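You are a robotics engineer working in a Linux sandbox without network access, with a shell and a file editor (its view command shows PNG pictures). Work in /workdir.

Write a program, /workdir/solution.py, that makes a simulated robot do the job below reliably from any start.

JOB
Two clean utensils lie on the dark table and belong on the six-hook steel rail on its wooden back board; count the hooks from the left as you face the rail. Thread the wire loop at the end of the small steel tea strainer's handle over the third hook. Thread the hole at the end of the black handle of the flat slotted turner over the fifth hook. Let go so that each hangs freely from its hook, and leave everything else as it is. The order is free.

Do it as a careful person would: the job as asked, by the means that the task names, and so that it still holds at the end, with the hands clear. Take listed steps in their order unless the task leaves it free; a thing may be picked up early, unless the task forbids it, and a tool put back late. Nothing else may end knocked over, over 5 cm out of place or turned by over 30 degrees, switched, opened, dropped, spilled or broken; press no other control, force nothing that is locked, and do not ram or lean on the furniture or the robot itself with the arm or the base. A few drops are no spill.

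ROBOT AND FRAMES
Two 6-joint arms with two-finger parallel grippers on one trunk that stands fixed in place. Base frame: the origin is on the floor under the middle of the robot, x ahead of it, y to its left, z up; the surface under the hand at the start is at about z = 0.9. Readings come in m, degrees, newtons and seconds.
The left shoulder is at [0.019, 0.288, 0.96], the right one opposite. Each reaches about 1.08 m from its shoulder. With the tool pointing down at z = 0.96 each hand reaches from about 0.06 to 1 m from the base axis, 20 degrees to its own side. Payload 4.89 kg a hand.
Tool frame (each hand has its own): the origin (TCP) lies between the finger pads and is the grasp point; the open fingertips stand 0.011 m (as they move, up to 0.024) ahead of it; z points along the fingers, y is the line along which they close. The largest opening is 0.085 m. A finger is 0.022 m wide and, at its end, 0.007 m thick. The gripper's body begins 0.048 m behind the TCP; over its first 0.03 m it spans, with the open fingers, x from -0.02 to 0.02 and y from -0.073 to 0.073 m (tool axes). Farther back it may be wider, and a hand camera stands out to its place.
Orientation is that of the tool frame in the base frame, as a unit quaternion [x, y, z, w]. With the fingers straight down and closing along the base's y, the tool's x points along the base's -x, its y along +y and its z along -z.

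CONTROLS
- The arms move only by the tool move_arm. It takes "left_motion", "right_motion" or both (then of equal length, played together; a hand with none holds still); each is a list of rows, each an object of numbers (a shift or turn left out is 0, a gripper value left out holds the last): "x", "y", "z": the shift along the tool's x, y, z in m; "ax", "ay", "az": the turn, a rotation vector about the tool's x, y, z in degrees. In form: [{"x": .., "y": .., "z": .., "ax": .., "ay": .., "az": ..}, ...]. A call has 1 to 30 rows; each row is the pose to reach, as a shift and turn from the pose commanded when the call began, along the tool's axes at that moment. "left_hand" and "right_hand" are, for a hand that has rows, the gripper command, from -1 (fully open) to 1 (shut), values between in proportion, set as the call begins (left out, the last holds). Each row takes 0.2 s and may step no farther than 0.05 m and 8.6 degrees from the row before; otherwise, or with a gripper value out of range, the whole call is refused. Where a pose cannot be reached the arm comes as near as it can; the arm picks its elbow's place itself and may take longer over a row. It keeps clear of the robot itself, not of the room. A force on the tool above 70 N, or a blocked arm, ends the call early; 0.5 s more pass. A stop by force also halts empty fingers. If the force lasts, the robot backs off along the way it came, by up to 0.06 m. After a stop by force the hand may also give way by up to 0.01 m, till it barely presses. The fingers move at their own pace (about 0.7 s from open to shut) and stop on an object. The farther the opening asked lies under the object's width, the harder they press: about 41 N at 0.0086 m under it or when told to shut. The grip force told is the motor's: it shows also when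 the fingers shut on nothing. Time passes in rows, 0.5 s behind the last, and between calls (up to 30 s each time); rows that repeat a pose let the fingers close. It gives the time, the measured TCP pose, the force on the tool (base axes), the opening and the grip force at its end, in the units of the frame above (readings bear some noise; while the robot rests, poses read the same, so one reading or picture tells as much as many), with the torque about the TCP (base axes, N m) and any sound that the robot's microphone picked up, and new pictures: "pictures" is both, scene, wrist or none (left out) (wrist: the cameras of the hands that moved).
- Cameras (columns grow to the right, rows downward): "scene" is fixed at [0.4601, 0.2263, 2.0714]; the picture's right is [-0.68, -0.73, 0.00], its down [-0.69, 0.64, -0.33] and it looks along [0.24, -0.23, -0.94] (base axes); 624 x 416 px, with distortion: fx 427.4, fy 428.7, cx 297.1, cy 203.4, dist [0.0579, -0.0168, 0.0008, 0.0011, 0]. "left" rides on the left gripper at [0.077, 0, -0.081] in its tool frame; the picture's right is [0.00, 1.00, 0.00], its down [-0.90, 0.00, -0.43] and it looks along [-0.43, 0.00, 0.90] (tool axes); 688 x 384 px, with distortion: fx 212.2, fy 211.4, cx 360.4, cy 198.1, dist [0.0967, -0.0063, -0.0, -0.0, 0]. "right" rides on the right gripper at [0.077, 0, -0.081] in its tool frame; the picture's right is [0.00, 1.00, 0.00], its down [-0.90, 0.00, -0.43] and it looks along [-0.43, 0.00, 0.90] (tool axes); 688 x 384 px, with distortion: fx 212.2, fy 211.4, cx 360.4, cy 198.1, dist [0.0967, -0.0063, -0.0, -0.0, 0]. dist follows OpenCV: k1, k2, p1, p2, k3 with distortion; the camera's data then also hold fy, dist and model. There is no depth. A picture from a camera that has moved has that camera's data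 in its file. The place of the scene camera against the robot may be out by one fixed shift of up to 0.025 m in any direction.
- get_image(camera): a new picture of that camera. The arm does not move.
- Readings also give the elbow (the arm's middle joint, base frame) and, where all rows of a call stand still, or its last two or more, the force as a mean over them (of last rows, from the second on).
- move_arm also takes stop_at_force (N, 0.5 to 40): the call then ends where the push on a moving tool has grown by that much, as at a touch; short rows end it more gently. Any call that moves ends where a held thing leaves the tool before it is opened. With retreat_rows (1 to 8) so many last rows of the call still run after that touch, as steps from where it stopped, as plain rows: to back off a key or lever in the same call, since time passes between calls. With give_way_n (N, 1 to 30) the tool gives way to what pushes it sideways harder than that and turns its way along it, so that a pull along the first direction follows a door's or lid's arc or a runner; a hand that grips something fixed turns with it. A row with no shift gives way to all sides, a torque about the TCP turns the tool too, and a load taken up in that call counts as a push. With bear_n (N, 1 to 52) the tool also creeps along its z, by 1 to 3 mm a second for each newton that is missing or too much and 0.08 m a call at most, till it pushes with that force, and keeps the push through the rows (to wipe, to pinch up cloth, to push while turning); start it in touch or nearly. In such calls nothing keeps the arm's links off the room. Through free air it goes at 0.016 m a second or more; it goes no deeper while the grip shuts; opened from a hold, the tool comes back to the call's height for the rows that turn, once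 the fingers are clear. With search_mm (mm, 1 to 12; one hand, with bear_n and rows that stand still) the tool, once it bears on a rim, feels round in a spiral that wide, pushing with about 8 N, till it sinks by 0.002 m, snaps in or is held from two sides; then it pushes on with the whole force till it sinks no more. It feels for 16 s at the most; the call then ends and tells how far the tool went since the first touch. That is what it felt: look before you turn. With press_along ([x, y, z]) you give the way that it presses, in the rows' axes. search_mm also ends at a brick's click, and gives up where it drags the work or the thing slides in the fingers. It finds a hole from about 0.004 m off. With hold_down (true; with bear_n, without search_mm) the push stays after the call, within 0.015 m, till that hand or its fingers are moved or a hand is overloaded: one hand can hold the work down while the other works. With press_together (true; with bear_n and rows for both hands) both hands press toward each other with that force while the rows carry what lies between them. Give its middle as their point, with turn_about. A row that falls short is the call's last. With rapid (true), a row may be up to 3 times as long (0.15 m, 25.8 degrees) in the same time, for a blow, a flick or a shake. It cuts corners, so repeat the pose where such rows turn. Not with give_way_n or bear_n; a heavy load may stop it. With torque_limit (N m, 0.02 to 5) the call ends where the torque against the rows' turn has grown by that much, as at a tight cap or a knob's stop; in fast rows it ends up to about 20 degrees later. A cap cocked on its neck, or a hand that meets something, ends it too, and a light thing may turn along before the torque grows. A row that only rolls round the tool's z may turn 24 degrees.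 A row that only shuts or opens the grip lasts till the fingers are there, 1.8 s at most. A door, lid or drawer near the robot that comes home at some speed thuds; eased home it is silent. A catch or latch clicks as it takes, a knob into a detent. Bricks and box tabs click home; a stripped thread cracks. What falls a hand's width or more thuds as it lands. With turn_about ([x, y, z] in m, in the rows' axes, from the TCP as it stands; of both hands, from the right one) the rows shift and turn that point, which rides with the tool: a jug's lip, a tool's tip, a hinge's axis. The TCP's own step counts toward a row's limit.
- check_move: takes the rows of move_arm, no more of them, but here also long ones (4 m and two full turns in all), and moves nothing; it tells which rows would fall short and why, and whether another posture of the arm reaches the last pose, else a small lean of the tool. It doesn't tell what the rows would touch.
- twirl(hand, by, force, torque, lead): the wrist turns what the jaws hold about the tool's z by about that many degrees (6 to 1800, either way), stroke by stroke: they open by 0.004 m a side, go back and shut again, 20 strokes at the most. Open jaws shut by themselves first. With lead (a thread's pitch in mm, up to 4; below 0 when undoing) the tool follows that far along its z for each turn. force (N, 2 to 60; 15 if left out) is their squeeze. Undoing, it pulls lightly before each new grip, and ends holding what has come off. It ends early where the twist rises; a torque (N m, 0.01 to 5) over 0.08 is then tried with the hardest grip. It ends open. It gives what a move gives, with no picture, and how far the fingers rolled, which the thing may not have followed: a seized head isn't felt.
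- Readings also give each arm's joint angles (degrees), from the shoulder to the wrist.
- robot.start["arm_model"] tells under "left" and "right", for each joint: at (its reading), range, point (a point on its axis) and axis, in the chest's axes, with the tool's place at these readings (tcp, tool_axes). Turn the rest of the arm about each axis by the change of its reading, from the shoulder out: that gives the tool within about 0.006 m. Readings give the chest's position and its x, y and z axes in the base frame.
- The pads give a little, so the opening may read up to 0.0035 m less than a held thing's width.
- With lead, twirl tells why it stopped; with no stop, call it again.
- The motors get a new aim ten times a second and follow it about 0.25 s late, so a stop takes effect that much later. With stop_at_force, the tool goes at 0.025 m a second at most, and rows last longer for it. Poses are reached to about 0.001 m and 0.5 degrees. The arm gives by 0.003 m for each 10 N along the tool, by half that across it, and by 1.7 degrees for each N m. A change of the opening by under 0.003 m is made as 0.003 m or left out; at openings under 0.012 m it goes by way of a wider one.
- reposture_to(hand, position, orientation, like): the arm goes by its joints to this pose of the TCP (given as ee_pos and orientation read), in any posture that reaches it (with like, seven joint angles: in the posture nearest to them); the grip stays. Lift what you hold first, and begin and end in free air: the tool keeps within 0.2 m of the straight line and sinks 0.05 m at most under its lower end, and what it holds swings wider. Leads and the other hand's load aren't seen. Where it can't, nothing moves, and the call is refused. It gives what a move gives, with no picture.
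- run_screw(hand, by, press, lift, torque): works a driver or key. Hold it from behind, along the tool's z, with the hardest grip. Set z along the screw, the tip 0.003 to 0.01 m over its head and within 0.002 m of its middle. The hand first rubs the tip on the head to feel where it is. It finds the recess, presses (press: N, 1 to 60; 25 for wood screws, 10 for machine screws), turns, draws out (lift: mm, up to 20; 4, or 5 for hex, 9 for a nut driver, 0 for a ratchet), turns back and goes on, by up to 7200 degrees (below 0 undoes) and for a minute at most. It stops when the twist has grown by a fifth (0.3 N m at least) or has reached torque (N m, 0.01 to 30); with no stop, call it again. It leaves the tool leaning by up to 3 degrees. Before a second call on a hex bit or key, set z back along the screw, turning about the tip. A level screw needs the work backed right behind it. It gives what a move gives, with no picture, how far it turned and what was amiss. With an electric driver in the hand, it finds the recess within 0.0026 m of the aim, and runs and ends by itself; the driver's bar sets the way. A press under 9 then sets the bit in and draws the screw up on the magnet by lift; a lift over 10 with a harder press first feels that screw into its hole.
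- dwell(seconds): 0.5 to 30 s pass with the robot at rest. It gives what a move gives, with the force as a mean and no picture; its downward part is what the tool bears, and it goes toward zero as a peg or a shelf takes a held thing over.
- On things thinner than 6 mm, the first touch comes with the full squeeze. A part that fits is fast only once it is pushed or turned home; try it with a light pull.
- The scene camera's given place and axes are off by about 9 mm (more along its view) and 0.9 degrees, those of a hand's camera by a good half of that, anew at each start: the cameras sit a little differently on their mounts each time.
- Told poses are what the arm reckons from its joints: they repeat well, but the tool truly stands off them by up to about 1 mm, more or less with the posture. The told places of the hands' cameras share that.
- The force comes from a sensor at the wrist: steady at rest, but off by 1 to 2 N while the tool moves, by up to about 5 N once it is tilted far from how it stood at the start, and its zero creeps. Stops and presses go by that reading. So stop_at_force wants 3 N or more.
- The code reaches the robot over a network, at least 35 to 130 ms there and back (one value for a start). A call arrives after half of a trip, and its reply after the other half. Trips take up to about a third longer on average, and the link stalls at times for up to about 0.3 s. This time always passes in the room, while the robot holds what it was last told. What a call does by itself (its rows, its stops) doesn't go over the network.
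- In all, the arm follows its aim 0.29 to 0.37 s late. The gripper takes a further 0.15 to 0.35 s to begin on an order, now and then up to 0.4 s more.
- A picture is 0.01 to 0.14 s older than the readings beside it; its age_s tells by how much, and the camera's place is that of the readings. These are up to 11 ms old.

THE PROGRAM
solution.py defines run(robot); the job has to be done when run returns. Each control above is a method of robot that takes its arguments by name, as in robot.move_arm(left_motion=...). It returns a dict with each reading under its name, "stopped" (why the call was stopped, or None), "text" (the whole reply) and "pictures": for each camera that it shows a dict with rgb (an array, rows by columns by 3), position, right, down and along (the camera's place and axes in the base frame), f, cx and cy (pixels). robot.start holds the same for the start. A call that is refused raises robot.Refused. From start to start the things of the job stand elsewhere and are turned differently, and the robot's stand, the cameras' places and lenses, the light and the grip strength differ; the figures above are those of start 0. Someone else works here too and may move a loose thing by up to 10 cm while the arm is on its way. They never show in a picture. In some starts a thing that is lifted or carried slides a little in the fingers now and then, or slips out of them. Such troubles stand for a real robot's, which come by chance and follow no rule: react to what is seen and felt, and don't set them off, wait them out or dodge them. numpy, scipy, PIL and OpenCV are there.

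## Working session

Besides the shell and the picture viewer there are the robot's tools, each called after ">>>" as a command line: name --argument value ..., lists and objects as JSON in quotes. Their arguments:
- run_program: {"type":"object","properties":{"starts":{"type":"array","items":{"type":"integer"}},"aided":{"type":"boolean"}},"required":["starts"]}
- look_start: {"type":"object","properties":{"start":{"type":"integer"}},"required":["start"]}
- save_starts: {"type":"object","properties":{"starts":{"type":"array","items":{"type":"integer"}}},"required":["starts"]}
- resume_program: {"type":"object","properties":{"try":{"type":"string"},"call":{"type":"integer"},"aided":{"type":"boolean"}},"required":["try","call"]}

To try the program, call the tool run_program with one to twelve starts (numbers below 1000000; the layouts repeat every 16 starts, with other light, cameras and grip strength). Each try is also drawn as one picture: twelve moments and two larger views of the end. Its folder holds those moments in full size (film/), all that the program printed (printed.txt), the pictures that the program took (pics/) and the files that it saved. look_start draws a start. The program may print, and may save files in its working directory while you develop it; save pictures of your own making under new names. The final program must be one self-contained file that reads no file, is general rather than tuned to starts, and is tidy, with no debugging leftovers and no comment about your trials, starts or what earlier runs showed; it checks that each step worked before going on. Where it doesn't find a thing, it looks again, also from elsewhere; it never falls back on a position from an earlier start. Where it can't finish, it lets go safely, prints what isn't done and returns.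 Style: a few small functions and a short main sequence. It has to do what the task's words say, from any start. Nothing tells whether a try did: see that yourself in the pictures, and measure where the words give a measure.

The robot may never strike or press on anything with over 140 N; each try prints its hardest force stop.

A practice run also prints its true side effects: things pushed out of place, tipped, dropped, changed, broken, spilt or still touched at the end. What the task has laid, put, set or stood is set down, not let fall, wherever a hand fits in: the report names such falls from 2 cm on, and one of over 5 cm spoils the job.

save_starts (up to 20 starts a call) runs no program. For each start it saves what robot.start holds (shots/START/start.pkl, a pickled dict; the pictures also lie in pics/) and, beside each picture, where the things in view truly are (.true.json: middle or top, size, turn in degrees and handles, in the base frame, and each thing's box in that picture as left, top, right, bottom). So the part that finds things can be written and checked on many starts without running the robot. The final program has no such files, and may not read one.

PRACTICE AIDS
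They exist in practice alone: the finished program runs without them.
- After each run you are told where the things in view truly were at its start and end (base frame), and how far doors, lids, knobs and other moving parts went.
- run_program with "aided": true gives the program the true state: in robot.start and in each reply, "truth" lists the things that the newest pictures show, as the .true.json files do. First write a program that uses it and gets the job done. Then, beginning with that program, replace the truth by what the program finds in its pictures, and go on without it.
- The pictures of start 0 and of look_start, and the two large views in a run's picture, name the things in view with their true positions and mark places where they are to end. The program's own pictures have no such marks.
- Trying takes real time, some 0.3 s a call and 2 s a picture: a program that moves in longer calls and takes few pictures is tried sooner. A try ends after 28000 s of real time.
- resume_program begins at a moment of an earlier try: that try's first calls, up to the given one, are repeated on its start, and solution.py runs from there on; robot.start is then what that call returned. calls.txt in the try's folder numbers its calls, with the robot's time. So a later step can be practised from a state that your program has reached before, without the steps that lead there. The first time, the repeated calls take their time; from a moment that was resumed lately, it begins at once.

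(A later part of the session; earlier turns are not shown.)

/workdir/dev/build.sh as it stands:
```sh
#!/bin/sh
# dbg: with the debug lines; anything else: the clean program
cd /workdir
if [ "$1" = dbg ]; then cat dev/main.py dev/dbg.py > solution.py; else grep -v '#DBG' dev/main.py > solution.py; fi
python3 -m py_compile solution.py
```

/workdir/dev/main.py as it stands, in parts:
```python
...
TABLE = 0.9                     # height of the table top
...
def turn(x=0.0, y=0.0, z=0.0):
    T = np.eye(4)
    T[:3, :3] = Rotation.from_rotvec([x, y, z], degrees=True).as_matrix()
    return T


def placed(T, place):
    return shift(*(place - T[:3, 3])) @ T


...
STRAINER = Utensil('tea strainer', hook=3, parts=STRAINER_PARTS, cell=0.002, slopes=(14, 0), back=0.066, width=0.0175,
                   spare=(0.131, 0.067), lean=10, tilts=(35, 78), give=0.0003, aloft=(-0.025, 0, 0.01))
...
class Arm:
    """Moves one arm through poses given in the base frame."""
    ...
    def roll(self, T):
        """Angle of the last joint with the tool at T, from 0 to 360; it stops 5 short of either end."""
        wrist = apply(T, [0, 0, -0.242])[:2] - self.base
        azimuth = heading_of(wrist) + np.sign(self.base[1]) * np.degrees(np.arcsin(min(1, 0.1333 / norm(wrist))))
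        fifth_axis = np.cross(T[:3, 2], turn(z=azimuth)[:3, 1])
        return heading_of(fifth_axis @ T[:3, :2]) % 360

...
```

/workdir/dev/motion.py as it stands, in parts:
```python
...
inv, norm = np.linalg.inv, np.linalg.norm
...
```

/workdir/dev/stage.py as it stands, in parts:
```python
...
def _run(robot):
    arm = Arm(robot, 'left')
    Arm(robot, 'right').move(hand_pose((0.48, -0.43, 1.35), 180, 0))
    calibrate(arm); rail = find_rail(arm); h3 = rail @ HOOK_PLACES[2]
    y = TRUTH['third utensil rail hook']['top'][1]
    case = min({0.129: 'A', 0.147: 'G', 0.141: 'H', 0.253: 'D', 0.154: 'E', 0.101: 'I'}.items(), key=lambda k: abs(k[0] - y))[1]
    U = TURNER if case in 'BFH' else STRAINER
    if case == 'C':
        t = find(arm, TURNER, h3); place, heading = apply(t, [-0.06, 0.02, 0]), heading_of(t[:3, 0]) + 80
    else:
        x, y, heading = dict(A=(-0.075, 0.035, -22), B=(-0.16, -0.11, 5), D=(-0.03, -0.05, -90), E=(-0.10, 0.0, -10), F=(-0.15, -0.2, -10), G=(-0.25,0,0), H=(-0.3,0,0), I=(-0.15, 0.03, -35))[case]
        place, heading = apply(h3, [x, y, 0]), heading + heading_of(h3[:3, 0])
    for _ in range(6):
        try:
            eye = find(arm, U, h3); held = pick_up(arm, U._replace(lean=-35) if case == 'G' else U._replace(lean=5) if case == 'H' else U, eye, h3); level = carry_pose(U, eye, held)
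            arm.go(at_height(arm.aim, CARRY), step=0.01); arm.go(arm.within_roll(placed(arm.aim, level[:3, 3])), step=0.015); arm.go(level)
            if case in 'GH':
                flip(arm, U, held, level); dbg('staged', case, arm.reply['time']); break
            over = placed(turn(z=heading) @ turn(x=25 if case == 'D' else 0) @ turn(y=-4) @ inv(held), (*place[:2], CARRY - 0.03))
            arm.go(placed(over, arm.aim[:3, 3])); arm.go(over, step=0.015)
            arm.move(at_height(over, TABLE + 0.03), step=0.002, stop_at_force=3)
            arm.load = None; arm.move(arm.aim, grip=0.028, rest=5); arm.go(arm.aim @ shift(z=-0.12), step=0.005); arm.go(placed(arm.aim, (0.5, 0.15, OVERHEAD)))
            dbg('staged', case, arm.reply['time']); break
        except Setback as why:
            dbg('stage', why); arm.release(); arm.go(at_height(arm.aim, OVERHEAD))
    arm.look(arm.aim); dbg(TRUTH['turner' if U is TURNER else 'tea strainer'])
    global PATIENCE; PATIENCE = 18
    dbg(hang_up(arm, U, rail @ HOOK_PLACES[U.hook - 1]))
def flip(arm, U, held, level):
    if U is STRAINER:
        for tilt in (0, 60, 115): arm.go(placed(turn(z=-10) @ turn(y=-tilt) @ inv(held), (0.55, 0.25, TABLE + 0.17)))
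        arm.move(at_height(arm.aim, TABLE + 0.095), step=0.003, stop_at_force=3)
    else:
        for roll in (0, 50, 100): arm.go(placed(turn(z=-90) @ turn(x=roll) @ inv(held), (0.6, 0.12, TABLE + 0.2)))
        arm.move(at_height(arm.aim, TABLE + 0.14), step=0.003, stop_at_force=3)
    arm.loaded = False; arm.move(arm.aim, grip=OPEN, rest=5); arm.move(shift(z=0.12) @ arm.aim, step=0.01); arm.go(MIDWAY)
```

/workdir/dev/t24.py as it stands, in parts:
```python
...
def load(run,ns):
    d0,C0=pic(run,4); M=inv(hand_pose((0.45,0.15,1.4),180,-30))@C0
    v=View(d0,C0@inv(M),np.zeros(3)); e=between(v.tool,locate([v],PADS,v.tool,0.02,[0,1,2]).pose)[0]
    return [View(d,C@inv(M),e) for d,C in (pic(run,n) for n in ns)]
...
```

```bash
cd /workdir; sed -n 1,420p dev/main.py
```

```text
"""Hang the tea strainer on the third hook of the rail and the slotted turner on the fifth.

The left arm does the work. Its hand camera finds things by matching their outlines to the edges in its
pictures. Each utensil's eye (its hole or loop) is led down the tip of the hook and round the bend,
yielding to the force at the wrist. Poses are 4 x 4 matrices in metres; angles are degrees.

A utensil's frame: origin in its eye, x along the handle toward that end, z out of its upper face.
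A hook's frame: origin at the top of its tip, x toward the board, z up.
"""
from contextlib import suppress
from itertools import product
from typing import NamedTuple

import cv2
import numpy as np
from numpy.linalg import inv, norm
from scipy.optimize import minimize
from scipy.spatial.transform import Rotation

TABLE = 0.9                     # height of the table top
OVERHEAD = TABLE + 0.24         # height at which the hand passes over what stands there
CARRY = TABLE + 0.13            # height at which a utensil is turned round
OPEN_TABLE = np.array([(0.26, -0.1), (0.68, 0.4)])  # corners of the part with nothing tall on it
SURVEY = ((0.45, 0.15), (0.36, 0.02), (0.6, 0.05), (0.6, 0.28), (0.38, 0.28),  # places from which it is searched
          (0.7, 0.12), (0.5, -0.08), (0.7, 0.25), (0.7, -0.02))
OPEN = 0.085                    # widest opening of the fingers
CLEAR = (-0.15, 0, -0.04)       # places of the eye in the hook's frame: well off the rail,
NEAR = (-0.06, 0, 0)            # in front of the hook,
SEAT = (0.015, 0, -0.022)       # and hanging
SPREADS = (2.5, 1.2, 0.6)       # pixels over which edges are spread, from the rough fit to the fine one
FAINT = 0.4                     # least scores of a shape that is partly hidden,
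SEEN = 0.55                     # that is likely there,
SURE = 0.7                      # and that surely is
PATIENCE = 30                   # sum of the setbacks' costs at which a utensil is left for later


class Setback(Exception):
    """A step did not work out; cost is what that takes of the patience with a utensil."""
    cost = 6


class Slip(Setback):
    """The utensil has left the fingers."""
    cost = 1


# ------------------------------------------------------------------ poses

def unit(v):
    return v / norm(v, axis=-1, keepdims=True)


def shift(x=0.0, y=0.0, z=0.0):
    T = np.eye(4)
    T[:3, 3] = x, y, z
    return T


def turn(x=0.0, y=0.0, z=0.0):
    T = np.eye(4)
    T[:3, :3] = Rotation.from_rotvec([x, y, z], degrees=True).as_matrix()
    return T


def placed(T, place):
    return shift(*(place - T[:3, 3])) @ T


def at_height(T, z):
    return shift(z=z - T[2, 3]) @ T


def apply(T, X):
    return np.asarray(X) @ T[:3, :3].T + T[:3, 3]


def between(A, B):
    """Shift and rotation vector that lead from A to B, in the axes of A."""
    T = inv(A) @ B
    return T[:3, 3], Rotation.from_matrix(T[:3, :3]).as_rotvec(degrees=True)


def close(A, B, distance, angle):
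    way, twist = between(A, B)
    return norm(way) < distance and norm(twist) < angle


def heading_of(v):
    return np.degrees(np.arctan2(v[1], v[0]))


def hand_pose(place, heading, lean):
    """Fingers down with the camera toward heading, then leant to point toward that heading."""
    return shift(*place) @ turn(z=heading) @ turn(y=-lean) @ turn(x=180)


MIDWAY = hand_pose((0.48, 0.15, OVERHEAD), -45, 35)  # between the work on the table and that at the rail


# ------------------------------------------------------------------ shapes

def wire(points, radius=0.0, mirror=False, spacing=3.0):
    """Rows of place, direction and radius along a line of points given in mm; radius 0 is a plain edge."""
    points = np.array(points, float)
    lengths = np.r_[0, np.cumsum(norm(np.diff(points, axis=0), axis=1))]
    marks = np.linspace(0, lengths[-1], int(lengths[-1] / spacing) + 2)
    P = np.stack([np.interp(marks, lengths, column) for column in points.T], 1) / 1000
    rows = np.c_[(P[1:] + P[:-1]) / 2, unit(np.diff(P, axis=0)), np.full(len(P) - 1, radius / 1000)]
    return np.r_[rows, rows * [1, -1, 1, 1, -1, 1, 1]] if mirror else rows


def arc(x, radius, angle):
    return [(x + radius * np.cos(a), radius * np.sin(a), 0) for a in np.radians(np.linspace(0, angle, 16))]


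def moved(T, shape):
    return np.c_[apply(T, shape[:, :3]), shape[:, 3:6] @ T[:3, :3].T, shape[:, 6]]


PADS = (wire([(11, 48.9, 7.5), (11, 42.5, 7.5), (8, 42.5, 10.6), (-8, 42.5, 10.6), (-11, 42.5, 7.5)], 0, True, 1),
        np.r_[wire([(11, 43.8, 7), (11, 43.8, -26.5), (11, 48.9, -26.5), (11, 48.9, 7)], 0, True, 1.5),
              wire([(-11, 42.5, 6), (-11, 42.5, -14)], 0, True, 1.5)])
OPEN_HAND = wire([(12, 0, -41), (12, 31, -41), (12, 33, -36), (12, 29, -13), (12, 36, 12), (12, 54, 12), (12, 61, -25),
                  (12, 78, -26), (12, 105, -40), (12, 105, -65), (12, 0, -65)], mirror=True)
HOOK = wire([(0, 0, 0), (0.4, 0, -11), (2.2, 0, -16), (6.5, 0, -19), (22, 0, -19.2), (26.5, 0, -17),
             (28.7, 0, -12), (29, 0, 30)], 1.6, spacing=2)
# The eye's way onto the hook: x and z in its frame, and how much of the handle's turn has been made.
COURSE = np.transpose([np.interp(range(24), (0, 4, 8, 14, 20, 23), marks) for marks in (
    (0, 0, 0.0003, 0.0022, 0.0065, 0.012), (0.01, 0, -0.009, -0.016, -0.019, -0.019), (0, 0, 0, 0.5, 0.95, 1))])
HOOK_PLACES = [shift(y=-0.1 * k) for k in range(6)]
RAIL = np.vstack([moved(T, HOOK[::2]) for T in HOOK_PLACES] + [wire([(38, 35, 37), (38, -535, 37)], 4, spacing=12)])
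STRAINER_PARTS = (
    wire(arc(2, 7.7, 90) + [(-3, 7.6, 0)], 1.1, True, 1.5),
    wire([(-3, 7.6, 0), (-48, 6.6, 0)], 1.1, True),
    np.r_[wire([(-50, 6.6, 0), (-77.5, 6, 0), (-96, 9.8, 0)], 1.1, True, 4), wire(arc(-131.3, 33.8, 180), 1.8, True, 4)])
STRAINER_SIDE = (
    wire([(9, 0, 0), (-3, 0, 0)], 2.2), wire([(-3, 0, 0), (-97, 0, 0)], 2.2),
    wire([(-100, 4, 0), (-104, 20, 0), (-109, 28, 0), (-119, 33, 0), (-131, 34, 0)], spacing=2),
    wire([(-143, 33, 0), (-153, 28, 0), (-158, 20, 0), (-162, 4, 0)], spacing=2))
TURNER_PARTS = (
    wire(arc(0, 11.6, 90) + [(-8, 11.9, 0)], mirror=True, spacing=2),
    np.r_[wire([(-8, 11.9, 0), (-20, 12.2, 0), (-42, 12, 0), (-80, 10, 0), (-111, 8.3, 0)], mirror=True),
          wire([(-111, -3.5, 0), (-111, 3.5, 0)], spacing=1)],
    np.r_[wire([(-112, 0, 0), (-170, 0, -1), (-200, 0, -6), (-215, 0, -13)], 4.3),
          wire([(-217, 6, -15), (-217, 15, -15), (-222, 24, -15), (-246, 36.5, -16), (-309, 38, -15),
                (-316, 35, -14), (-319, 28, -14), (-319, 0, -14)], mirror=True, spacing=5),
          wire([(-254, 6.5, -16), (-295, 6.5, -15)], 2.2, True, 5),
          wire([(-254, 19.5, -16), (-295, 19.5, -15)], 2.2, True, 5)])


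class Utensil(NamedTuple):
    name: str
    hook: int           # counted from the left
    parts: tuple        # shapes of the handle's end, of the handle and of the rest
    cell: float         # of the grid on which the table is searched for it
    slopes: tuple       # of the handle, as it lies face up and face down
    back: float         # from the eye to the grip
    width: float        # opening that the grip reads there
    spare: tuple        # the same two for a second grip, by which it is fetched from a tight place
    lean: float         # of the hand at the grip, so that the camera sees the eye
    tilts: tuple        # of the handle as the eye goes over the tip, and when it has come round the bend
    give: float         # how far the eye yields across the handle, m per N
    aloft: tuple        # place of the eye in the hook's frame from which the camera sees both

    def tilt(self, share):
        return np.interp(share, (0, 1), self.tilts)

    def held(self, pitch):
        """The eye in the tool's frame, with the handle at that angle to the tool's x."""
        return turn(x=180) @ turn(y=pitch) @ shift(self.back)


STRAINER = Utensil('tea strainer', hook=3, parts=STRAINER_PARTS, cell=0.002, slopes=(14, 0), back=0.066, width=0.0175,
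                   spare=(0.131, 0.067), lean=10, tilts=(35, 78), give=0.0003, aloft=(-0.025, 0, 0.01))
TURNER = Utensil('slotted turner', hook=5, parts=TURNER_PARTS, cell=0.003, slopes=(3.5, 0), back=0.136, width=0.0088,
                 spare=(0.18, 0.0088), lean=35, tilts=(12, 66), give=0.0005, aloft=(-0.01, 0, 0.025))
STRAINER_ON_SIDE = STRAINER._replace(parts=STRAINER_SIDE, slopes=(11, 11), back=STRAINER.spare[0])


# ------------------------------------------------------------------ matching shapes to pictures

def blur(image, sigma):
    return cv2.GaussianBlur(image, (0, 0), sigma)


def sample(image, pixels):
    return cv2.remap(image, pixels, None, cv2.INTER_LINEAR)


def edges(rgb, spread):
    """Strength of the edges against the contrast nearby, times cosine and sine of twice their direction."""
    down, right = np.gradient(blur(np.log(rgb.astype(np.float32) + 25), 0.7), axis=(0, 1))
    field = np.dstack([(down ** 2 - right ** 2).sum(2), -2 * (down * right).sum(2)])
    field = blur(field, spread) / (blur((down ** 2 + right ** 2).sum(2), spread + 2) + 0.002)[..., None]
    return field / np.sqrt(norm(field, axis=2, keepdims=True) + 0.3)


def doubled(directions):
    x, y = directions.T
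    return np.c_[x * x - y * y, 2 * x * y]


class View:
    """A picture from the hand at the pose tool; error is by how much the camera's told place is off, in its axes."""

    def __init__(self, picture, tool, error):
        self.rgb, self.dist, self.tool = picture['rgb'], picture['dist'], tool
        self.shown = np.ones(self.rgb.shape[:2], np.float32)
        self.fields = {spread: edges(self.rgb, spread) for spread in SPREADS}
        self.focal, self.centre = np.array([picture['f'], picture['fy']]), np.array([picture['cx'], picture['cy']])
        self.pose = shift(*(picture['position'] - tool[:3, :3] @ error))
        self.pose[:3, :3] = Rotation.from_matrix(np.c_[picture['right'], picture['down'], picture['along']]).as_matrix()

    def pixels(self, X):
        c = (X - self.pose[:3, 3]) @ self.pose[:3, :3]
        flat = c[..., :2] / np.maximum(c[..., 2:], 1e-3)
        r2 = np.minimum((flat ** 2).sum(-1, keepdims=True), 5.0)
        return (flat * (1 + self.dist[0] * r2 + self.dist[1] * r2 ** 2) * self.focal + self.centre).astype(np.float32)

    def facing(self, T):
        """1 if a flat thing at T faces the camera, 0 if it is seen edge on and would fit any line."""
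        return abs(T[:3, 2] @ unit(T[:3, 3] - self.pose[:3, 3]))

    def hide(self, outline):
        """Leave out what lies within an outline in the tool's frame."""
        cv2.fillPoly(self.shown, np.split(self.pixels(apply(self.tool, outline[:, :3])).astype(np.int32), 2), 0)
        for field in self.fields.values():
            field *= self.shown[..., None]
        return self

    def support(self, shape, spread):
        """How well the edges bear out each row of a shape in the base frame: about 1 if it is there, 0 if not."""
        P, along, radius = shape[:, :3], shape[:, 3:6], shape[:, 6:]
        side = unit(np.cross(along, P - self.pose[:3, 3])) * radius
        pixels = self.pixels(np.stack([P + side, P - side, P + side + 0.001 * along]))
        return (sample(self.fields[spread], pixels[:2]).mean(0) * doubled(unit(pixels[2] - pixels[0] + 1e-6))).sum(1)


class Match(NamedTuple):
    score: float        # of the part that is borne out least
    pose: np.ndarray


def best(matches):
    return max(matches, key=lambda match: match.score)


def refine(views, parts, pose, free):
    """Move pose along its free axes (0 to 2 shift, 3 to 5 turn) till the parts fit the views."""
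    def varied(x):
        v = np.zeros(6)
        v[free] = x
        return pose @ shift(*v[:3] / 1000) @ turn(*v[3:] / 2)

    def scores(x):
        support = np.mean([view.support(moved(varied(x), shape), spread) for view in views], 0)
        return np.bincount(labels, support) / np.bincount(labels)

    shape, labels = np.vstack(parts), np.repeat(range(len(parts)), [len(part) for part in parts])
    x = np.zeros(len(free))
    for spread in SPREADS:
        options = dict(initial_simplex=x + spread * np.eye(len(x) + 1, len(x)), xatol=0.05, fatol=1e-3)
        x = minimize(lambda x: 4e-5 * x @ x - scores(x).mean(), x, method='Nelder-Mead', options=options).x
    return Match(scores(x).min(), varied(x))


def edge_volume(views, box, xs, ys, zs):
    """The views' edges, cast on a stack of planes in the frame box and summed."""
    volume = np.zeros((len(zs), 2, len(ys), len(xs)), np.float32)
    for view in views:
        soft = blur(view.rgb, 0.4 * (xs[1] - xs[0]) * view.focal[0] / norm(view.pose[:3, 3] - box[:3, 3]))
        for layer, z in zip(volume, zs):
            pixels = view.pixels(apply(box, np.stack(np.broadcast_arrays(xs, ys[:, None], z), -1)))
            inside = cv2.erode(sample(view.shown, pixels), np.ones((7, 7)))
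            layer += np.moveaxis(edges(sample(soft, pixels), 1.3), 2, 0) * inside
    return volume


def search(views, parts, box, reach, cell, stances, count):
    """Try the parts in each stance at every cell within reach of the middle of box, whose z faces the cameras.

    Gives the count best poses that lie apart."""
    cell = np.array([cell, cell, 2.5 * cell])
    shapes = [moved(placed(inv(box) @ stance, np.zeros(3)), np.vstack(parts)) for stance in stances]
    steps = [np.round(rows[:, :3] / cell).astype(int) for rows in shapes]
    labels = np.repeat(range(len(parts)), [len(part) for part in parts])
    low, high, half = np.min(steps, (0, 1)), np.max(steps, (0, 1)), np.round(reach / cell).astype(int)
    volume = edge_volume(views, box, *(np.arange(a, b + 1) * size for a, b, size in zip(low - half, high + half, cell)))
    nx, ny, nz = 2 * half + 1
    merits = np.zeros((len(stances), nz, ny, nx), np.float32)
    for merit, rows, step in zip(merits, shapes, steps):
        totals = np.zeros((len(parts), nz, ny, nx), np.float32)
        for label, (i, j, k), (cos, sin) in zip(labels, step - low, doubled(rows[:, 3:5]).tolist()):
            block = volume[k:k + nz, :, j:j + ny, i:i + nx]
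            totals[label] += cos * block[:, 0] + sin * block[:, 1]
        merit += np.maximum(totals, 0).prod(0)
    poses = []
    for _ in range(count):
        s, k, j, i = np.unravel_index(merits.argmax(), merits.shape)
        poses.append(placed(stances[s], apply(box, ((i, j, k) - half) * cell)))
        merits[:, :, max(j - 6, 0):j + 7, max(i - 6, 0):i + 7] = 0
    return poses


def locate(views, parts, guess, reach, free, turns=(np.eye(4),)):
    """The match of a thing that is within reach of guess."""
    poses = search(views, parts, placed(views[0].pose, guess[:3, 3]), reach, 0.001, [guess @ T for T in turns], 3)
    return best(refine(views, parts, pose, free) for pose in poses)


# ------------------------------------------------------------------ the arm

class Arm:
    """Moves one arm through poses given in the base frame."""

    def __init__(self, robot, side):
        self.robot, self.side, self.reply = robot, side, robot.start
        self.base = np.array(robot.start['arm_model'][side]['point'][0][:2])
        self.aim = self.pose()
        self.camera_error = np.zeros(3)
        self.loaded = False

    def read(self, name):
        return np.array(self.reply[f'{self.side}_{name}'])

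    def pose(self):
        T = shift(*self.read('ee_pos'))
        T[:3, :3] = Rotation.from_quat(self.read('orientation')).as_matrix()
        return T

    def roll(self, T):
        """Angle of the last joint with the tool at T, from 0 to 360; it stops 5 short of either end."""
        wrist = apply(T, [0, 0, -0.242])[:2] - self.base
        azimuth = heading_of(wrist) + np.sign(self.base[1]) * np.degrees(np.arcsin(min(1, 0.1333 / norm(wrist))))
        fifth_axis = np.cross(T[:3, 2], turn(z=azimuth)[:3, 1])
        return heading_of(fifth_axis @ T[:3, :2]) % 360

    def within_roll(self, T):
        """T, turned a little about the vertical if the last joint would be at its stop or just past it."""
        roll, now = self.roll(T), self.roll(self.aim)
        if abs(roll - now) > 340:
            roll -= np.copysign(360, roll - now)
        return placed(turn(z=np.clip(roll, 10, 350) - roll) @ T, T[:3, 3])

    def path(self, goal, step):
        """Poses along the straight line to goal, turning the way round that the last joint allows."""
        swing = (heading_of(goal[:3, 1]) - heading_of(self.aim[:3, 1]) + 180) % 360 - 180
        tilt, way = between(turn(z=swing) @ self.aim, goal)[1], goal[:3, 3] - self.aim[:3, 3]
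        routes = []
        for angle in (swing, swing - np.copysign(360, swing)):
            count = int(np.ceil(max(norm(way) / step, (abs(angle) + norm(tilt)) / 6, 1)))
            routes.append([placed(turn(z=t * angle) @ self.aim @ turn(*t * tilt), self.aim[:3, 3] + t * way)
                           for t in np.linspace(0, 1, count + 1)])
        return min(routes, key=lambda route: np.abs(np.diff([self.roll(T) for T in route])).max() > 180)[1:]

    def move(self, goal, grip=None, step=0.025, rest=0, **options):
        """Move to goal with the opening grip, and rest there for some rows. False if stopped or fallen short."""
        poses = self.path(goal, step) + [goal] * rest
        if grip is not None:
            options[f'{self.side}_hand'] = float(1 - 2 * min(1, grip / OPEN))
        for first in range(0, len(poses), 30):
            part = poses[first:first + 30]
            rows = [dict(zip(('x', 'y', 'z', 'ax', 'ay', 'az'), np.hstack(between(self.aim, T)).tolist())) for T in part]
            self.reply = self.robot.move_arm(**{f'{self.side}_motion': rows}, **options)
            arrived = not self.reply['stopped'] and close(part[-1], self.pose(), 0.012, 3)
            if not arrived and 'as was asked' not in str(self.reply['stopped']): halt(self, part[-1])  #DBG
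            self.aim = part[-1] if arrived else self.pose()
            if self.loaded and self.read('grip_width') < 0.004:
                self.loaded = False
                raise Slip('it slipped out of the fingers')
            if not arrived:
                return False
        return True

    def go(self, goal, **options):
        """Move through what should be free air."""
        if not self.move(goal, **options):
            raise Setback(self.reply['stopped'] or 'the arm fell short')

    def release(self):
        self.loaded = False
        self.move(self.aim, grip=self.read('grip_width') + 0.025, rest=5)

    def look(self, goal, **options):
        self.go(goal, rest=2, **options)
        self.aim = self.pose()
        picture = self.robot.get_image(camera=self.side)['pictures'][self.side]
        log(self, picture)  #DBG
        return View(picture, self.aim, self.camera_error)


# ------------------------------------------------------------------ finding things

def calibrate(arm):
    """Find the error in the camera's told place from where the open finger pads appear."""
    for lean in (-30, 0, -60):
        view = arm.look(hand_pose((0.45, 0.15, 1.4), 180, lean), grip=OPEN)
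        pads = locate([view], PADS, view.tool, 0.02, [0, 1, 2])
        quiet('pads', between(arm.aim, pads.pose)[0] * 1000, pads.score)  #DBG
        if pads.score > SEEN:
            arm.camera_error = between(view.tool, pads.pose)[0]
            return
    raise Setback('the camera does not show the fingers')


def find_rail(arm):
    """Pose of the first hook, from fitting the whole rail with its six hooks."""
    box = shift(0.85, 0.35, 1.37) @ turn(z=90) @ turn(x=90)
    for x, z, ys in ((0.6, 1.46, (0.25, 0.1, -0.05)), (0.56, 1.42, (-0.1, 0.05, 0.2, 0.35))):
        views = [arm.look(hand_pose((x, y, z), 180, -62)) for y in ys]
        poses = search(views, [RAIL], box, (0.3, 0.1, 0.15), 0.003, [turn(z=yaw) for yaw in range(-14, 15, 2)], 4)
        rail = best(refine(views, [RAIL], pose, [0, 1, 2, 5]) for pose in poses)
        quiet('rail', versus(rail.pose @ HOOK_PLACES[2], 'third'), rail.score, np.array([np.mean([v.support(moved(rail.pose @ shift(y=-0.1 * k), HOOK), 0.6) for v in views]) for k in range(-1, 7)]))  #DBG
        if rail.score > FAINT:
            arm.go(hand_pose((0.5, 0.15, 1.3), 180, 0))
            return rail.pose
    raise Setback('the rail was not found')


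def lying(views, utensil):
```

```bash
cd /workdir; sed -n 420,740p dev/main.py; cat dev/dbg.py
```

```text
def lying(views, utensil):
    """The best match of the utensil on the table, with either face up, and its handle down or propped up."""
    parts, matches = [np.vstack(utensil.parts[:2]), *utensil.parts[2:]], []
    for height in (0, 0.025, 0.05, 0.075):
        box, rise = shift(0.55, 0.12, TABLE + 0.005 + height), np.degrees(height / (2 * utensil.back))
        for slope, flip in zip(utensil.slopes, (0, 180)):
            stances = [turn(z=yaw) @ turn(y=slope - rise) @ turn(x=flip) for yaw in range(0, 360, 3)]
            for guess in search(views, [part[::2] for part in parts], box, (0.4, 0.45, 0), utensil.cell, stances, 4):
                score, pose = refine(views, parts, guess, range(6))
                matches.append(Match(score * min(1, 2 * views[0].facing(pose)), pose))
        if best(matches).score > SURE:
            break
    return best(matches)


def spot(arm, utensil, pose):
    """Look for the utensil in two pictures, taken to either side of the tool pose."""
    views = [arm.look(arm.within_roll(pose @ shift(y=side)), grip=OPEN).hide(OPEN_HAND) for side in (-0.03, 0.03)]
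    match = lying(views, utensil)
    quiet('spot', versus(match.pose, utensil.name), match.score)  #DBG
    return match


def overhang(hook, T):
    """How far the hand or the wrist would reach in among the things on the rail, with the tool at T."""
    return max(0, apply(inv(hook) @ T, [(0, 0, -0.08), (0, 0, -0.3)])[:, 0].max() + 0.07)


def lookout(arm, hook, T):
    """The tool pose T, kept off the rail and off the tall things to the right."""
    return arm.within_roll(shift(-overhang(hook @ shift(-0.045), T), max(0, OPEN_TABLE[0, 1] - T[1, 3])) @ T)


def find(arm, utensil, hook):
    """Search the table, then go over the utensil and look till it lies where it was last seen: its pose, or None."""
    for x, y in SURVEY:
        arm.go(lookout(arm, hook, hand_pose((x, y, OVERHEAD), 180, 10)))
        match = spot(arm, utensil, arm.aim)
        for _ in range(3):
            if match.score < SEEN:
                break
            above = lookout(arm, hook, shift(z=0.14) @ grip_pose(match.pose, utensil.back, 15))
            arm.go(at_height(above, OVERHEAD))
            before, match = grip_pose(match.pose, utensil.back), spot(arm, utensil, above)
            if match.score > SURE and close(before, grip_pose(match.pose, utensil.back), 0.03, 15):
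                return match.pose
            arm.go(at_height(arm.aim, OVERHEAD))
    return None


# ------------------------------------------------------------------ picking up and putting down

def grip_pose(eye, back, lean=0):
    return hand_pose(apply(eye, [-back, 0, 0]), heading_of(eye[:3, 0]), lean)


def grasp(arm, utensil, eye, grip, width):
    """Feel down toward the tool pose grip, watching that the utensil still lies there, and shut the fingers.

    True if they stop on it at that width; otherwise they are drawn back."""
    hover = grip @ shift(z=-0.07)
    arm.go(hover, grip=width + 0.022)
    for gap in (0.03, 0):
        score, seen = refine([arm.look(arm.aim)], [np.vstack(utensil.parts[:2])], eye, [0, 1, 2, 5])
        quiet('there', versus(seen, utensil.name), score, between(eye, seen)[0] * 1000, between(eye, seen)[1][2])  #DBG
        if score < FAINT or not close(eye, seen, 0.012, 8):
            raise Setback('it has been moved')
        if not arm.move(grip @ shift(z=-gap), step=0.002, stop_at_force=4):
            break
    quiet('touch', between(arm.aim, grip)[0][2] * 1000, (arm.aim[2, 3] - TABLE) * 1000, arm.read('contact_force'))  #DBG
    if close(arm.aim, grip, 0.025, 5):
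        arm.go(shift(z=0.001) @ arm.aim, grip=0, rest=6)
        quiet('width', arm.read('grip_width') * 1000, arm.read('contact_force'))  #DBG
        arm.loaded = abs(arm.read('grip_width') - width) < 0.004
        if arm.loaded:
            return True
        arm.release()
    arm.go(hover)
    return False


def pick_up(arm, utensil, eye, hook):
    """Grip the utensil in the first way that there is room for. Gives the eye in the tool's frame."""
    for lean, (back, width) in product((utensil.lean, 35, 0, -20), ((utensil.back, utensil.width), utensil.spare)):
        planned = grip_pose(eye, back, lean)
        if not overhang(hook, planned) and grasp(arm, utensil, eye, arm.within_roll(planned), width):
            short, pitch = between(arm.aim, planned)[0][2], heading_of(between(planned, eye)[0][::2])
            return shift(z=short - 0.001) @ utensil.held(pitch) @ shift(back - utensil.back)
    raise Setback('the fingers could not get hold of it')


def tip_over(arm, hook):
    """If the strainer lies on its side, tip it onto its bottom with a stroke against the top of its rim."""
    eye = find(arm, STRAINER_ON_SIDE, hook)
    if eye is None:
        return
    rim, across = arm.within_roll(at_height(grip_pose(eye, STRAINER_ON_SIDE.back), TABLE + 0.068)), unit(eye[:2, 1])
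    stroke = [shift(*distance * across) @ rim for distance in (-0.035, 0.055)]
    if not any(overhang(hook, pose) for pose in stroke):
        arm.go(shift(z=0.06) @ stroke[0], grip=0)
        for pose in stroke:
            arm.go(pose, step=0.005, stop_at_force=6)


def carry_pose(utensil, eye, held):
    """Tool pose that holds the utensil level, at the nearest place where there is room to turn it round."""
    room = 1.4 * utensil.back
    place = np.clip(grip_pose(eye, utensil.back)[:2, 3], OPEN_TABLE[0] + room, OPEN_TABLE[1] - room)
    return placed(turn(z=-60) @ turn(y=utensil.slopes[0]) @ inv(held), (*place, CARRY))


def put_down(arm, over):
    """Lay the held utensil on the table under the tool pose over, feeling for the touch."""
    arm.move(over)
    arm.move(at_height(over, TABLE + 0.02), step=0.005, stop_at_force=8)


# ------------------------------------------------------------------ hanging

def offer(arm, hook, held, place, tilt):
    """Tool pose with the eye at place in the hook's frame and the handle tilted, swung about the eye's own
    axis as far as the last joint needs."""
    eye = hook @ shift(*place) @ turn(y=-tilt)
    for swing in np.arange(0, -60, -0.5):
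        T = eye @ turn(z=swing) @ inv(held)
        if 270 < arm.roll(T) < 348:
            return T
    raise Setback('the wrist cannot turn it to the hook')


def leave(arm, hook, held):
    """Back away from the rail, turning the fingers down again."""
    for tilt in np.linspace(heading_of((inv(hook) @ arm.aim @ held)[::2, 0]), 20, 3):
        arm.move(offer(arm, hook, held, CLEAR, tilt))
    arm.go(MIDWAY)


def study(arm, utensil, hook):
    """With the empty hand turned as it will hold the utensil, look at the hook from either side.

    Gives the hook's pose, and what the wrist reads in free air at each step of the course, less the first."""
    held = utensil.held(utensil.lean + utensil.slopes[0])
    arm.go(MIDWAY)
    arm.go(offer(arm, hook, held, CLEAR, utensil.tilt(0)))
    pose = offer(arm, hook, held, utensil.aloft, utensil.tilt(0))
    for sides in ((0.05, -0.03), (-0.015, 0.035), (0.06, 0)):
        tip = locate([arm.look(shift(*side * hook[:3, 1]) @ pose) for side in sides], [HOOK], hook, 0.015, [0, 1, 2])
        quiet('hook', versus(tip.pose, 'third' if utensil.hook == 3 else 'fifth')[:3], tip.score)  #DBG
        if tip.score > SEEN:
            break
    readings = []
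    for share in (0, 0.5, 1):
        arm.go(offer(arm, hook, held, NEAR, utensil.tilt(share)), rest=5)
        readings.append(arm.read('mean force'))
    leave(arm, hook, held)
    if tip.score < SEEN:
        raise Setback(f'hook {utensil.hook} does not show')
    return tip.pose, np.transpose([np.interp(COURSE[:, 2], (0, 0.5, 1), f - f[0]) for f in np.transpose(readings)])


def in_hand(view, utensil, held, slide):
    """Match of the held eye in the tool's frame; the handle may have turned between the fingers and slid that far."""
    lever = 0.7 * utensil.back
    pivot, parts = view.tool @ held @ shift(-lever), utensil.parts[:2]
    stances = [pivot @ turn(y=pitch) for pitch in range(-30, 6)]
    poses = search([view], [moved(shift(lever), part) for part in parts], pivot, (slide, 0.003, 0), 0.001, stances, 3)
    score, pose = best(refine([view], parts, pose @ shift(lever), [0, 1, 2, 4]) for pose in poses)
    quiet('eye', versus(pose, utensil.name)[:3], score, 'slid', (np.hstack(between(view.tool @ held, pose)) * [1000, 1000, 1000, 1, 1, 1])[[0, 1, 2, 4]])  #DBG
    return Match(score, inv(view.tool) @ pose)


def line_up(arm, utensil, hook, gripped):
    """Measure the eye in front of the hook and bring it over the tip. Gives its pose in the tool's frame."""
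    for place in (NEAR, CLEAR, np.mean([NEAR, CLEAR], 0)):
        view = arm.look(offer(arm, hook, gripped, place, utensil.tilt(0)), step=0.01)
        score, held = in_hand(view, utensil, gripped, 0.03)
        if score > SURE:
            break
    if score < SEEN:
        raise Setback('its eye does not show')
    if not close(gripped, held, 0.016, 30):
        raise Setback('it slid too far in the fingers')
    for place in (NEAR, utensil.aloft, (0, 0, COURSE[0, 1])):
        arm.go(offer(arm, hook, held, place, utensil.tilt(0)), step=0.005, rest=2, stop_at_force=15)
    return held


def strayed(arm, utensil, held):
    """Look whether the eye has moved in the hand, by a slip or because the handle came down on the hook's tip."""
    view = arm.look(arm.aim)
    score, eye = in_hand(view, utensil, held, 0.012)
    sight = unit(held[:3, 3] - between(view.tool, view.pose)[0])
    return score > SURE and norm(np.cross(sight, eye[:3, 3] - held[:3, 3])) > 0.003


def thread(arm, utensil, hook, held, idle):
    """Lower the eye over the tip and turn it round the bend, yielding to the hook at every step.

    True if the hook then bears a pull on the handle; otherwise the eye is taken back the way it came."""
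    trail, give = [offer(arm, hook, held, utensil.aloft, utensil.tilt(0)), arm.aim], np.zeros(3)
    for index, ((x, z, share), zero) in enumerate(zip(COURSE, idle + arm.read('mean force'))):
        trail.append(offer(arm, hook, held, give + (x, 0, z), utensil.tilt(share)))
        arm.move(trail[-1], step=0.008, stop_at_force=20)
        axes = (arm.pose() @ held)[:3, :3]
        force = (arm.read('contact_force') - zero) @ axes
        TRACE.append(np.r_[give * 1000, force])  #DBG
        if norm(force) > 12 or (share == 0 and force[2] > 3) or (index in (0, 5) and strayed(arm, utensil, held)):
            break
        excess = (force - np.clip(force, -1, 1)) * (0.0002, utensil.give, utensil.give)
        give = 0.9 * give + hook[:3, :3].T @ axes @ np.clip(excess, -0.0018, 0.0018)
    else:
        if not arm.move(shift(*-0.014 * axes[:, 0]) @ arm.aim, step=0.001, stop_at_force=4):
            dbg('threaded', trace(False), 'pull', between(trail[-1], arm.aim)[0] * 1000)  #DBG
            return True
    dbg('not threaded', trace(True))  #DBG
    for pose in trail[::-2] + trail[:1]:
        arm.move(pose, step=0.008, stop_at_force=25)
    return False


def settle(arm, utensil, hook, held):
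    """Bring the grip under the hook, so that the utensil turns upright between the fingers and won't swing."""
    start = arm.aim
    point = apply(inv(hook) @ start @ held, [-utensil.back, 0, 0])
    for x in np.linspace(point[0], SEAT[0] - 0.003, 5)[1:]:
        drop = np.sqrt(utensil.back ** 2 - (SEAT[0] - x) ** 2) - np.sqrt(utensil.back ** 2 - (SEAT[0] - point[0]) ** 2)
        arm.move(shift(*hook[:3, :3] @ (x - point[0], 0, -drop)) @ start, stop_at_force=15)


def hangs(arm, utensil, hook, held):
    """Look whether the utensil hangs from the hook."""
    upright = hook @ shift(*SEAT) @ turn(y=-88)
    turns = [turn(x=twist) @ turn(z=sway) for twist in (-40, -20, 0, 20, 40, 180) for sway in (-4, -2, 0, 2, 4)]
    for side in (0, 0.04, -0.04):
        view = arm.look(offer(arm, hook, held, (CLEAR[0], side, 0), utensil.tilts[1]), grip=OPEN).hide(OPEN_HAND)
        match = locate([view], utensil.parts[1:], upright, 0.01, [0, 1, 3, 4, 5], turns)
        quiet('hangs', np.hstack(between(upright, match.pose)) * [1000, 1000, 1000, 1, 1, 1], match.score)  #DBG
        if match.score > FAINT:
            return True
    return False


def hook_on(arm, utensil, hook, idle, gripped):
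    """Thread the eye, aiming a little nearer or farther after each miss. Gives its pose in the tool's frame."""
    for offset in (0, -0.002, 0.002, -0.004, 0.004):
        held = line_up(arm, utensil, hook @ shift(offset), gripped)
        if thread(arm, utensil, hook @ shift(offset), held, idle):
            return held
    raise Setback('its eye did not go over the hook')


def hang(arm, utensil, hook, idle, gripped):
    """Put the held utensil on the hook, let go and look. One that slips out there may hang all the same."""
    with suppress(Slip):
        held = hook_on(arm, utensil, hook, idle, gripped)
        if utensil.tilt(1) < 75:
            settle(arm, utensil, hook, held)
    arm.release()
    arm.go(arm.aim @ shift(z=-0.06), step=0.01)
    if not hangs(arm, utensil, hook, gripped):
        raise Setback('it does not hang')


# ------------------------------------------------------------------ the job

def fetch_and_hang(arm, utensil, hook, idle):
    """One try at hanging the utensil. If it can't be gripped as usual, it is only moved to the open table."""
    eye = find(arm, utensil, hook)
    if eye is None:
        if utensil is STRAINER:
            tip_over(arm, hook)
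        raise Setback('it was not found lying flat on the table')
    held = pick_up(arm, utensil, eye, hook)
    level = carry_pose(utensil, eye, held)
    try:
        arm.go(at_height(arm.aim, CARRY), step=0.01)
        arm.go(arm.within_roll(placed(arm.aim, level[:3, 3])), step=0.015)
        arm.go(level)
        if not close(held, utensil.held(utensil.lean + np.mean(utensil.slopes)), 0.03, 15):
            raise Setback('it has to be gripped anew')
        arm.go(offer(arm, hook, held, CLEAR, utensil.tilt(0)), step=0.015)
        try:
            hang(arm, utensil, hook, idle, held)
        finally:
            leave(arm, hook, held)
    finally:
        if arm.loaded:
            put_down(arm, level)


def hang_up(arm, utensil, hook):
    """True once the utensil hangs. Either way the hand ends empty over the table."""
    hook, idle = study(arm, utensil, hook)
    patience = PATIENCE
    while patience > 0:
        try:
            fetch_and_hang(arm, utensil, hook, idle)
            return True
        except Setback as why:
            print(f'Setback with the {utensil.name}: {why}.')
            patience -= why.cost
        arm.release()
        arm.go(at_height(arm.aim, OVERHEAD))
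    return False


def run(robot):
    arm, hung = Arm(robot, 'left'), set()
    try:
        Arm(robot, 'right').move(hand_pose((0.48, -0.43, 1.35), 180, 0))
        calibrate(arm)
        rail = find_rail(arm)
        for utensil in 2 * [STRAINER, TURNER]:
            if utensil.name not in hung and hang_up(arm, utensil, rail @ HOOK_PLACES[utensil.hook - 1]):
                hung.add(utensil.name)
    except (Setback, robot.Refused) as why:
        print(f'Stopped: {why}.')
    for utensil in (STRAINER, TURNER):
        if utensil.name not in hung:
            print(f'Not done: the {utensil.name} does not hang on hook {utensil.hook}.')


import pickle, sys
LOG, TRACE, TRUTH = [], [], {}
NOTES = []
def quiet(*a): dbg(*a, show=False)
def halt(arm, goal):
    if 'left the tool' in str(arm.reply['stopped']): return quiet('  ! lost', arm.reply['time'], arm.read('ee_pos') * 100, arm.read('grip_width') * 1000)
    dbg('  !', arm.reply['time'], between(goal, arm.pose())[0] * 1000, between(goal, arm.pose())[1], arm.read('joint angles'), arm.read('contact_force'), arm.read('grip_width') * 1000, arm.reply['stopped'])
def dbg(*a, show=True):
    with np.printoptions(precision=1, suppress=True, linewidth=300):
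        NOTES.append(' '.join(map(str, [round(float(x), 2) if isinstance(x, (float, np.floating)) else (np.round(x * 100).astype(int) if a[0] == 'rail' and isinstance(x, np.ndarray) and len(x) == 8 else ' '.join(str(x).split())) for x in a])))
    if show: print(NOTES[-1])
def log(arm, picture):
    f = sys._getframe(2)
    tag = (f.f_back if f.f_code.co_name.startswith('<') else f).f_code.co_name
    t = arm.robot.LAST.get('truth') if hasattr(arm.robot, 'LAST') else None
    for x in t or []: TRUTH[x['name']] = x
    LOG.append(dict(tag=tag, pic=picture, tool=arm.pose(), truth=t, w=float(arm.read('grip_width')), error=arm.camera_error, time=arm.reply['time']))
    pickle.dump(LOG[-1], open(f'v{len(LOG):03d}_{tag}.pkl', 'wb'))
def true_pose(truth, name):
    t = [v for k, v in truth.items() if k in name or k.startswith(name)]
    if not t: return None
    t = t[0]
    if 'top' in t: return shift(*t['top'][:2], 1.382) @ turn(z=t['yaw'] + 90) @ shift(-0.0138)
    c, hd = np.array(t['centre']), np.array(t['handles'][0])
    x = hd - c; h = heading_of(x)
    if t['tilt'] < 8: h = t['yaw'] + 180 if abs((t['yaw'] + 180 - h + 180) % 360 - 180) < 90 else t['yaw']
    pitch = np.degrees(np.arcsin(x[2] / norm(x)))
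    if t['name'] == 'turner': return shift(*c) @ turn(z=h) @ turn(y=-pitch - 0.3 if t['tilt'] > 8 else 0) @ shift(0.155, 0, -0.003) @ turn(y=3.5)
    return shift(*c) @ turn(z=h) @ turn(y=-pitch - 13.7 if t['tilt'] > 8 else 0) @ shift(0.041, 0, -0.0095) @ turn(y=14) @ shift(0.043)
def versus(T, name):
    G = true_pose(TRUTH, name)
    if G is None: return np.r_[T[:3, 3] * 1000, heading_of(T[:3, 0])]
    w, r = between(G, T)
    return np.r_[w * 1000, r]
def trace(full=False):
    A = np.array(TRACE); TRACE.clear()
    quiet('  trace', A)
    return f'{len(A)} steps, entry maxF {np.abs(A[:9, 3:]).max(0).round(1)}; maxF {np.abs(A[:, 3:]).max(0).round(1)} give {A[-1, :3].round(1)}'
REPLIES = []
_run = run
def run(robot):
    class Spy:
        start, Refused = robot.start, robot.Refused
        def get_image(self, **k):
            self.LAST = robot.get_image(**k); return self.LAST
        def move_arm(self, **k):
            r = robot.move_arm(**k)
            f = sys._getframe(2)
            while f.f_code.co_name in ('go', 'look', 'release', '<listcomp>'): f = f.f_back
            REPLIES.append(dict({n: v for n, v in r.items() if n.startswith('left') or n in ('time', 'stopped', 'heard')}, tag=f.f_code.co_name))
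            return r
        def __getattr__(self, n): return getattr(robot, n)
    try: _run(Spy())
    finally: pickle.dump(REPLIES, open('replies.pkl', 'wb')); open('notes.txt', 'w').write('\n'.join(NOTES) + '\n')
```

```bash
cd /workdir/dev; cat > t28.py <<'E'
import pickle, numpy as np
import main as M
from main import *
start = pickle.load(open('../shots/0/start.pkl','rb'))
class R: pass
r = R(); r.start = start
arm = Arm(r,'left')
U = STRAINER
held = U.held(-35+14)
for h in (-30,-10,0,10,20,30):
    print(h, [round(arm.roll(placed(turn(z=h) @ turn(y=-t) @ inv(held), (0.55,0.25,TABLE+0.17)))) for t in (0,60,115)])
E
python3 t28.py
```

```text
-30 [339, 330, 4]
-10 [355, 354, 1]
0 [3, 5, 359]
10 [11, 16, 358]
20 [19, 27, 356]
30 [28, 39, 354]
```

```bash
cd /workdir/dev; cat >> t28.py <<'E'
for r_ in (-25,25):
    print(r_, [round(arm.roll(placed(turn(z=-30) @ turn(y=-t) @ inv(held) @ turn(z=r_*t/115), (0.55,0.25,TABLE+0.17)))) for t in (0,60,115)])
E
python3 t28.py | tail -2
```

```text
-25 [339, 343, 29]
25 [339, 317, 339]
```

```bash
cd /workdir/dev; sed -i 's/placed(turn(z=-10) @ turn(y=-tilt) @ inv(held), (0.55/placed(turn(z=-30) @ turn(y=-tilt) @ inv(held) @ turn(z=15 * tilt \/ 115), (0.55/; s/arm.load = None/arm.loaded = False/' stage.py; grep -n "tilt in\|loaded" stage.py; ./build.sh dbg; cat stage.py >> ../solution.py; python3 -m py_compile ../solution.py && echo ok
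```

```text
25:            arm.loaded = False; arm.move(arm.aim, grip=0.028, rest=5); arm.go(arm.aim @ shift(z=-0.12), step=0.005); arm.go(placed(arm.aim, (0.5, 0.15, OVERHEAD)))
34:        for tilt in (0, 60, 115): arm.go(placed(turn(z=-30) @ turn(y=-tilt) @ inv(held) @ turn(z=15 * tilt / 115), (0.55, 0.25, TABLE + 0.17)))
39:    arm.loaded = False; arm.move(arm.aim, grip=OPEN, rest=5); arm.move(shift(z=0.12) @ arm.aim, step=0.01); arm.go(MIDWAY)
ok
```

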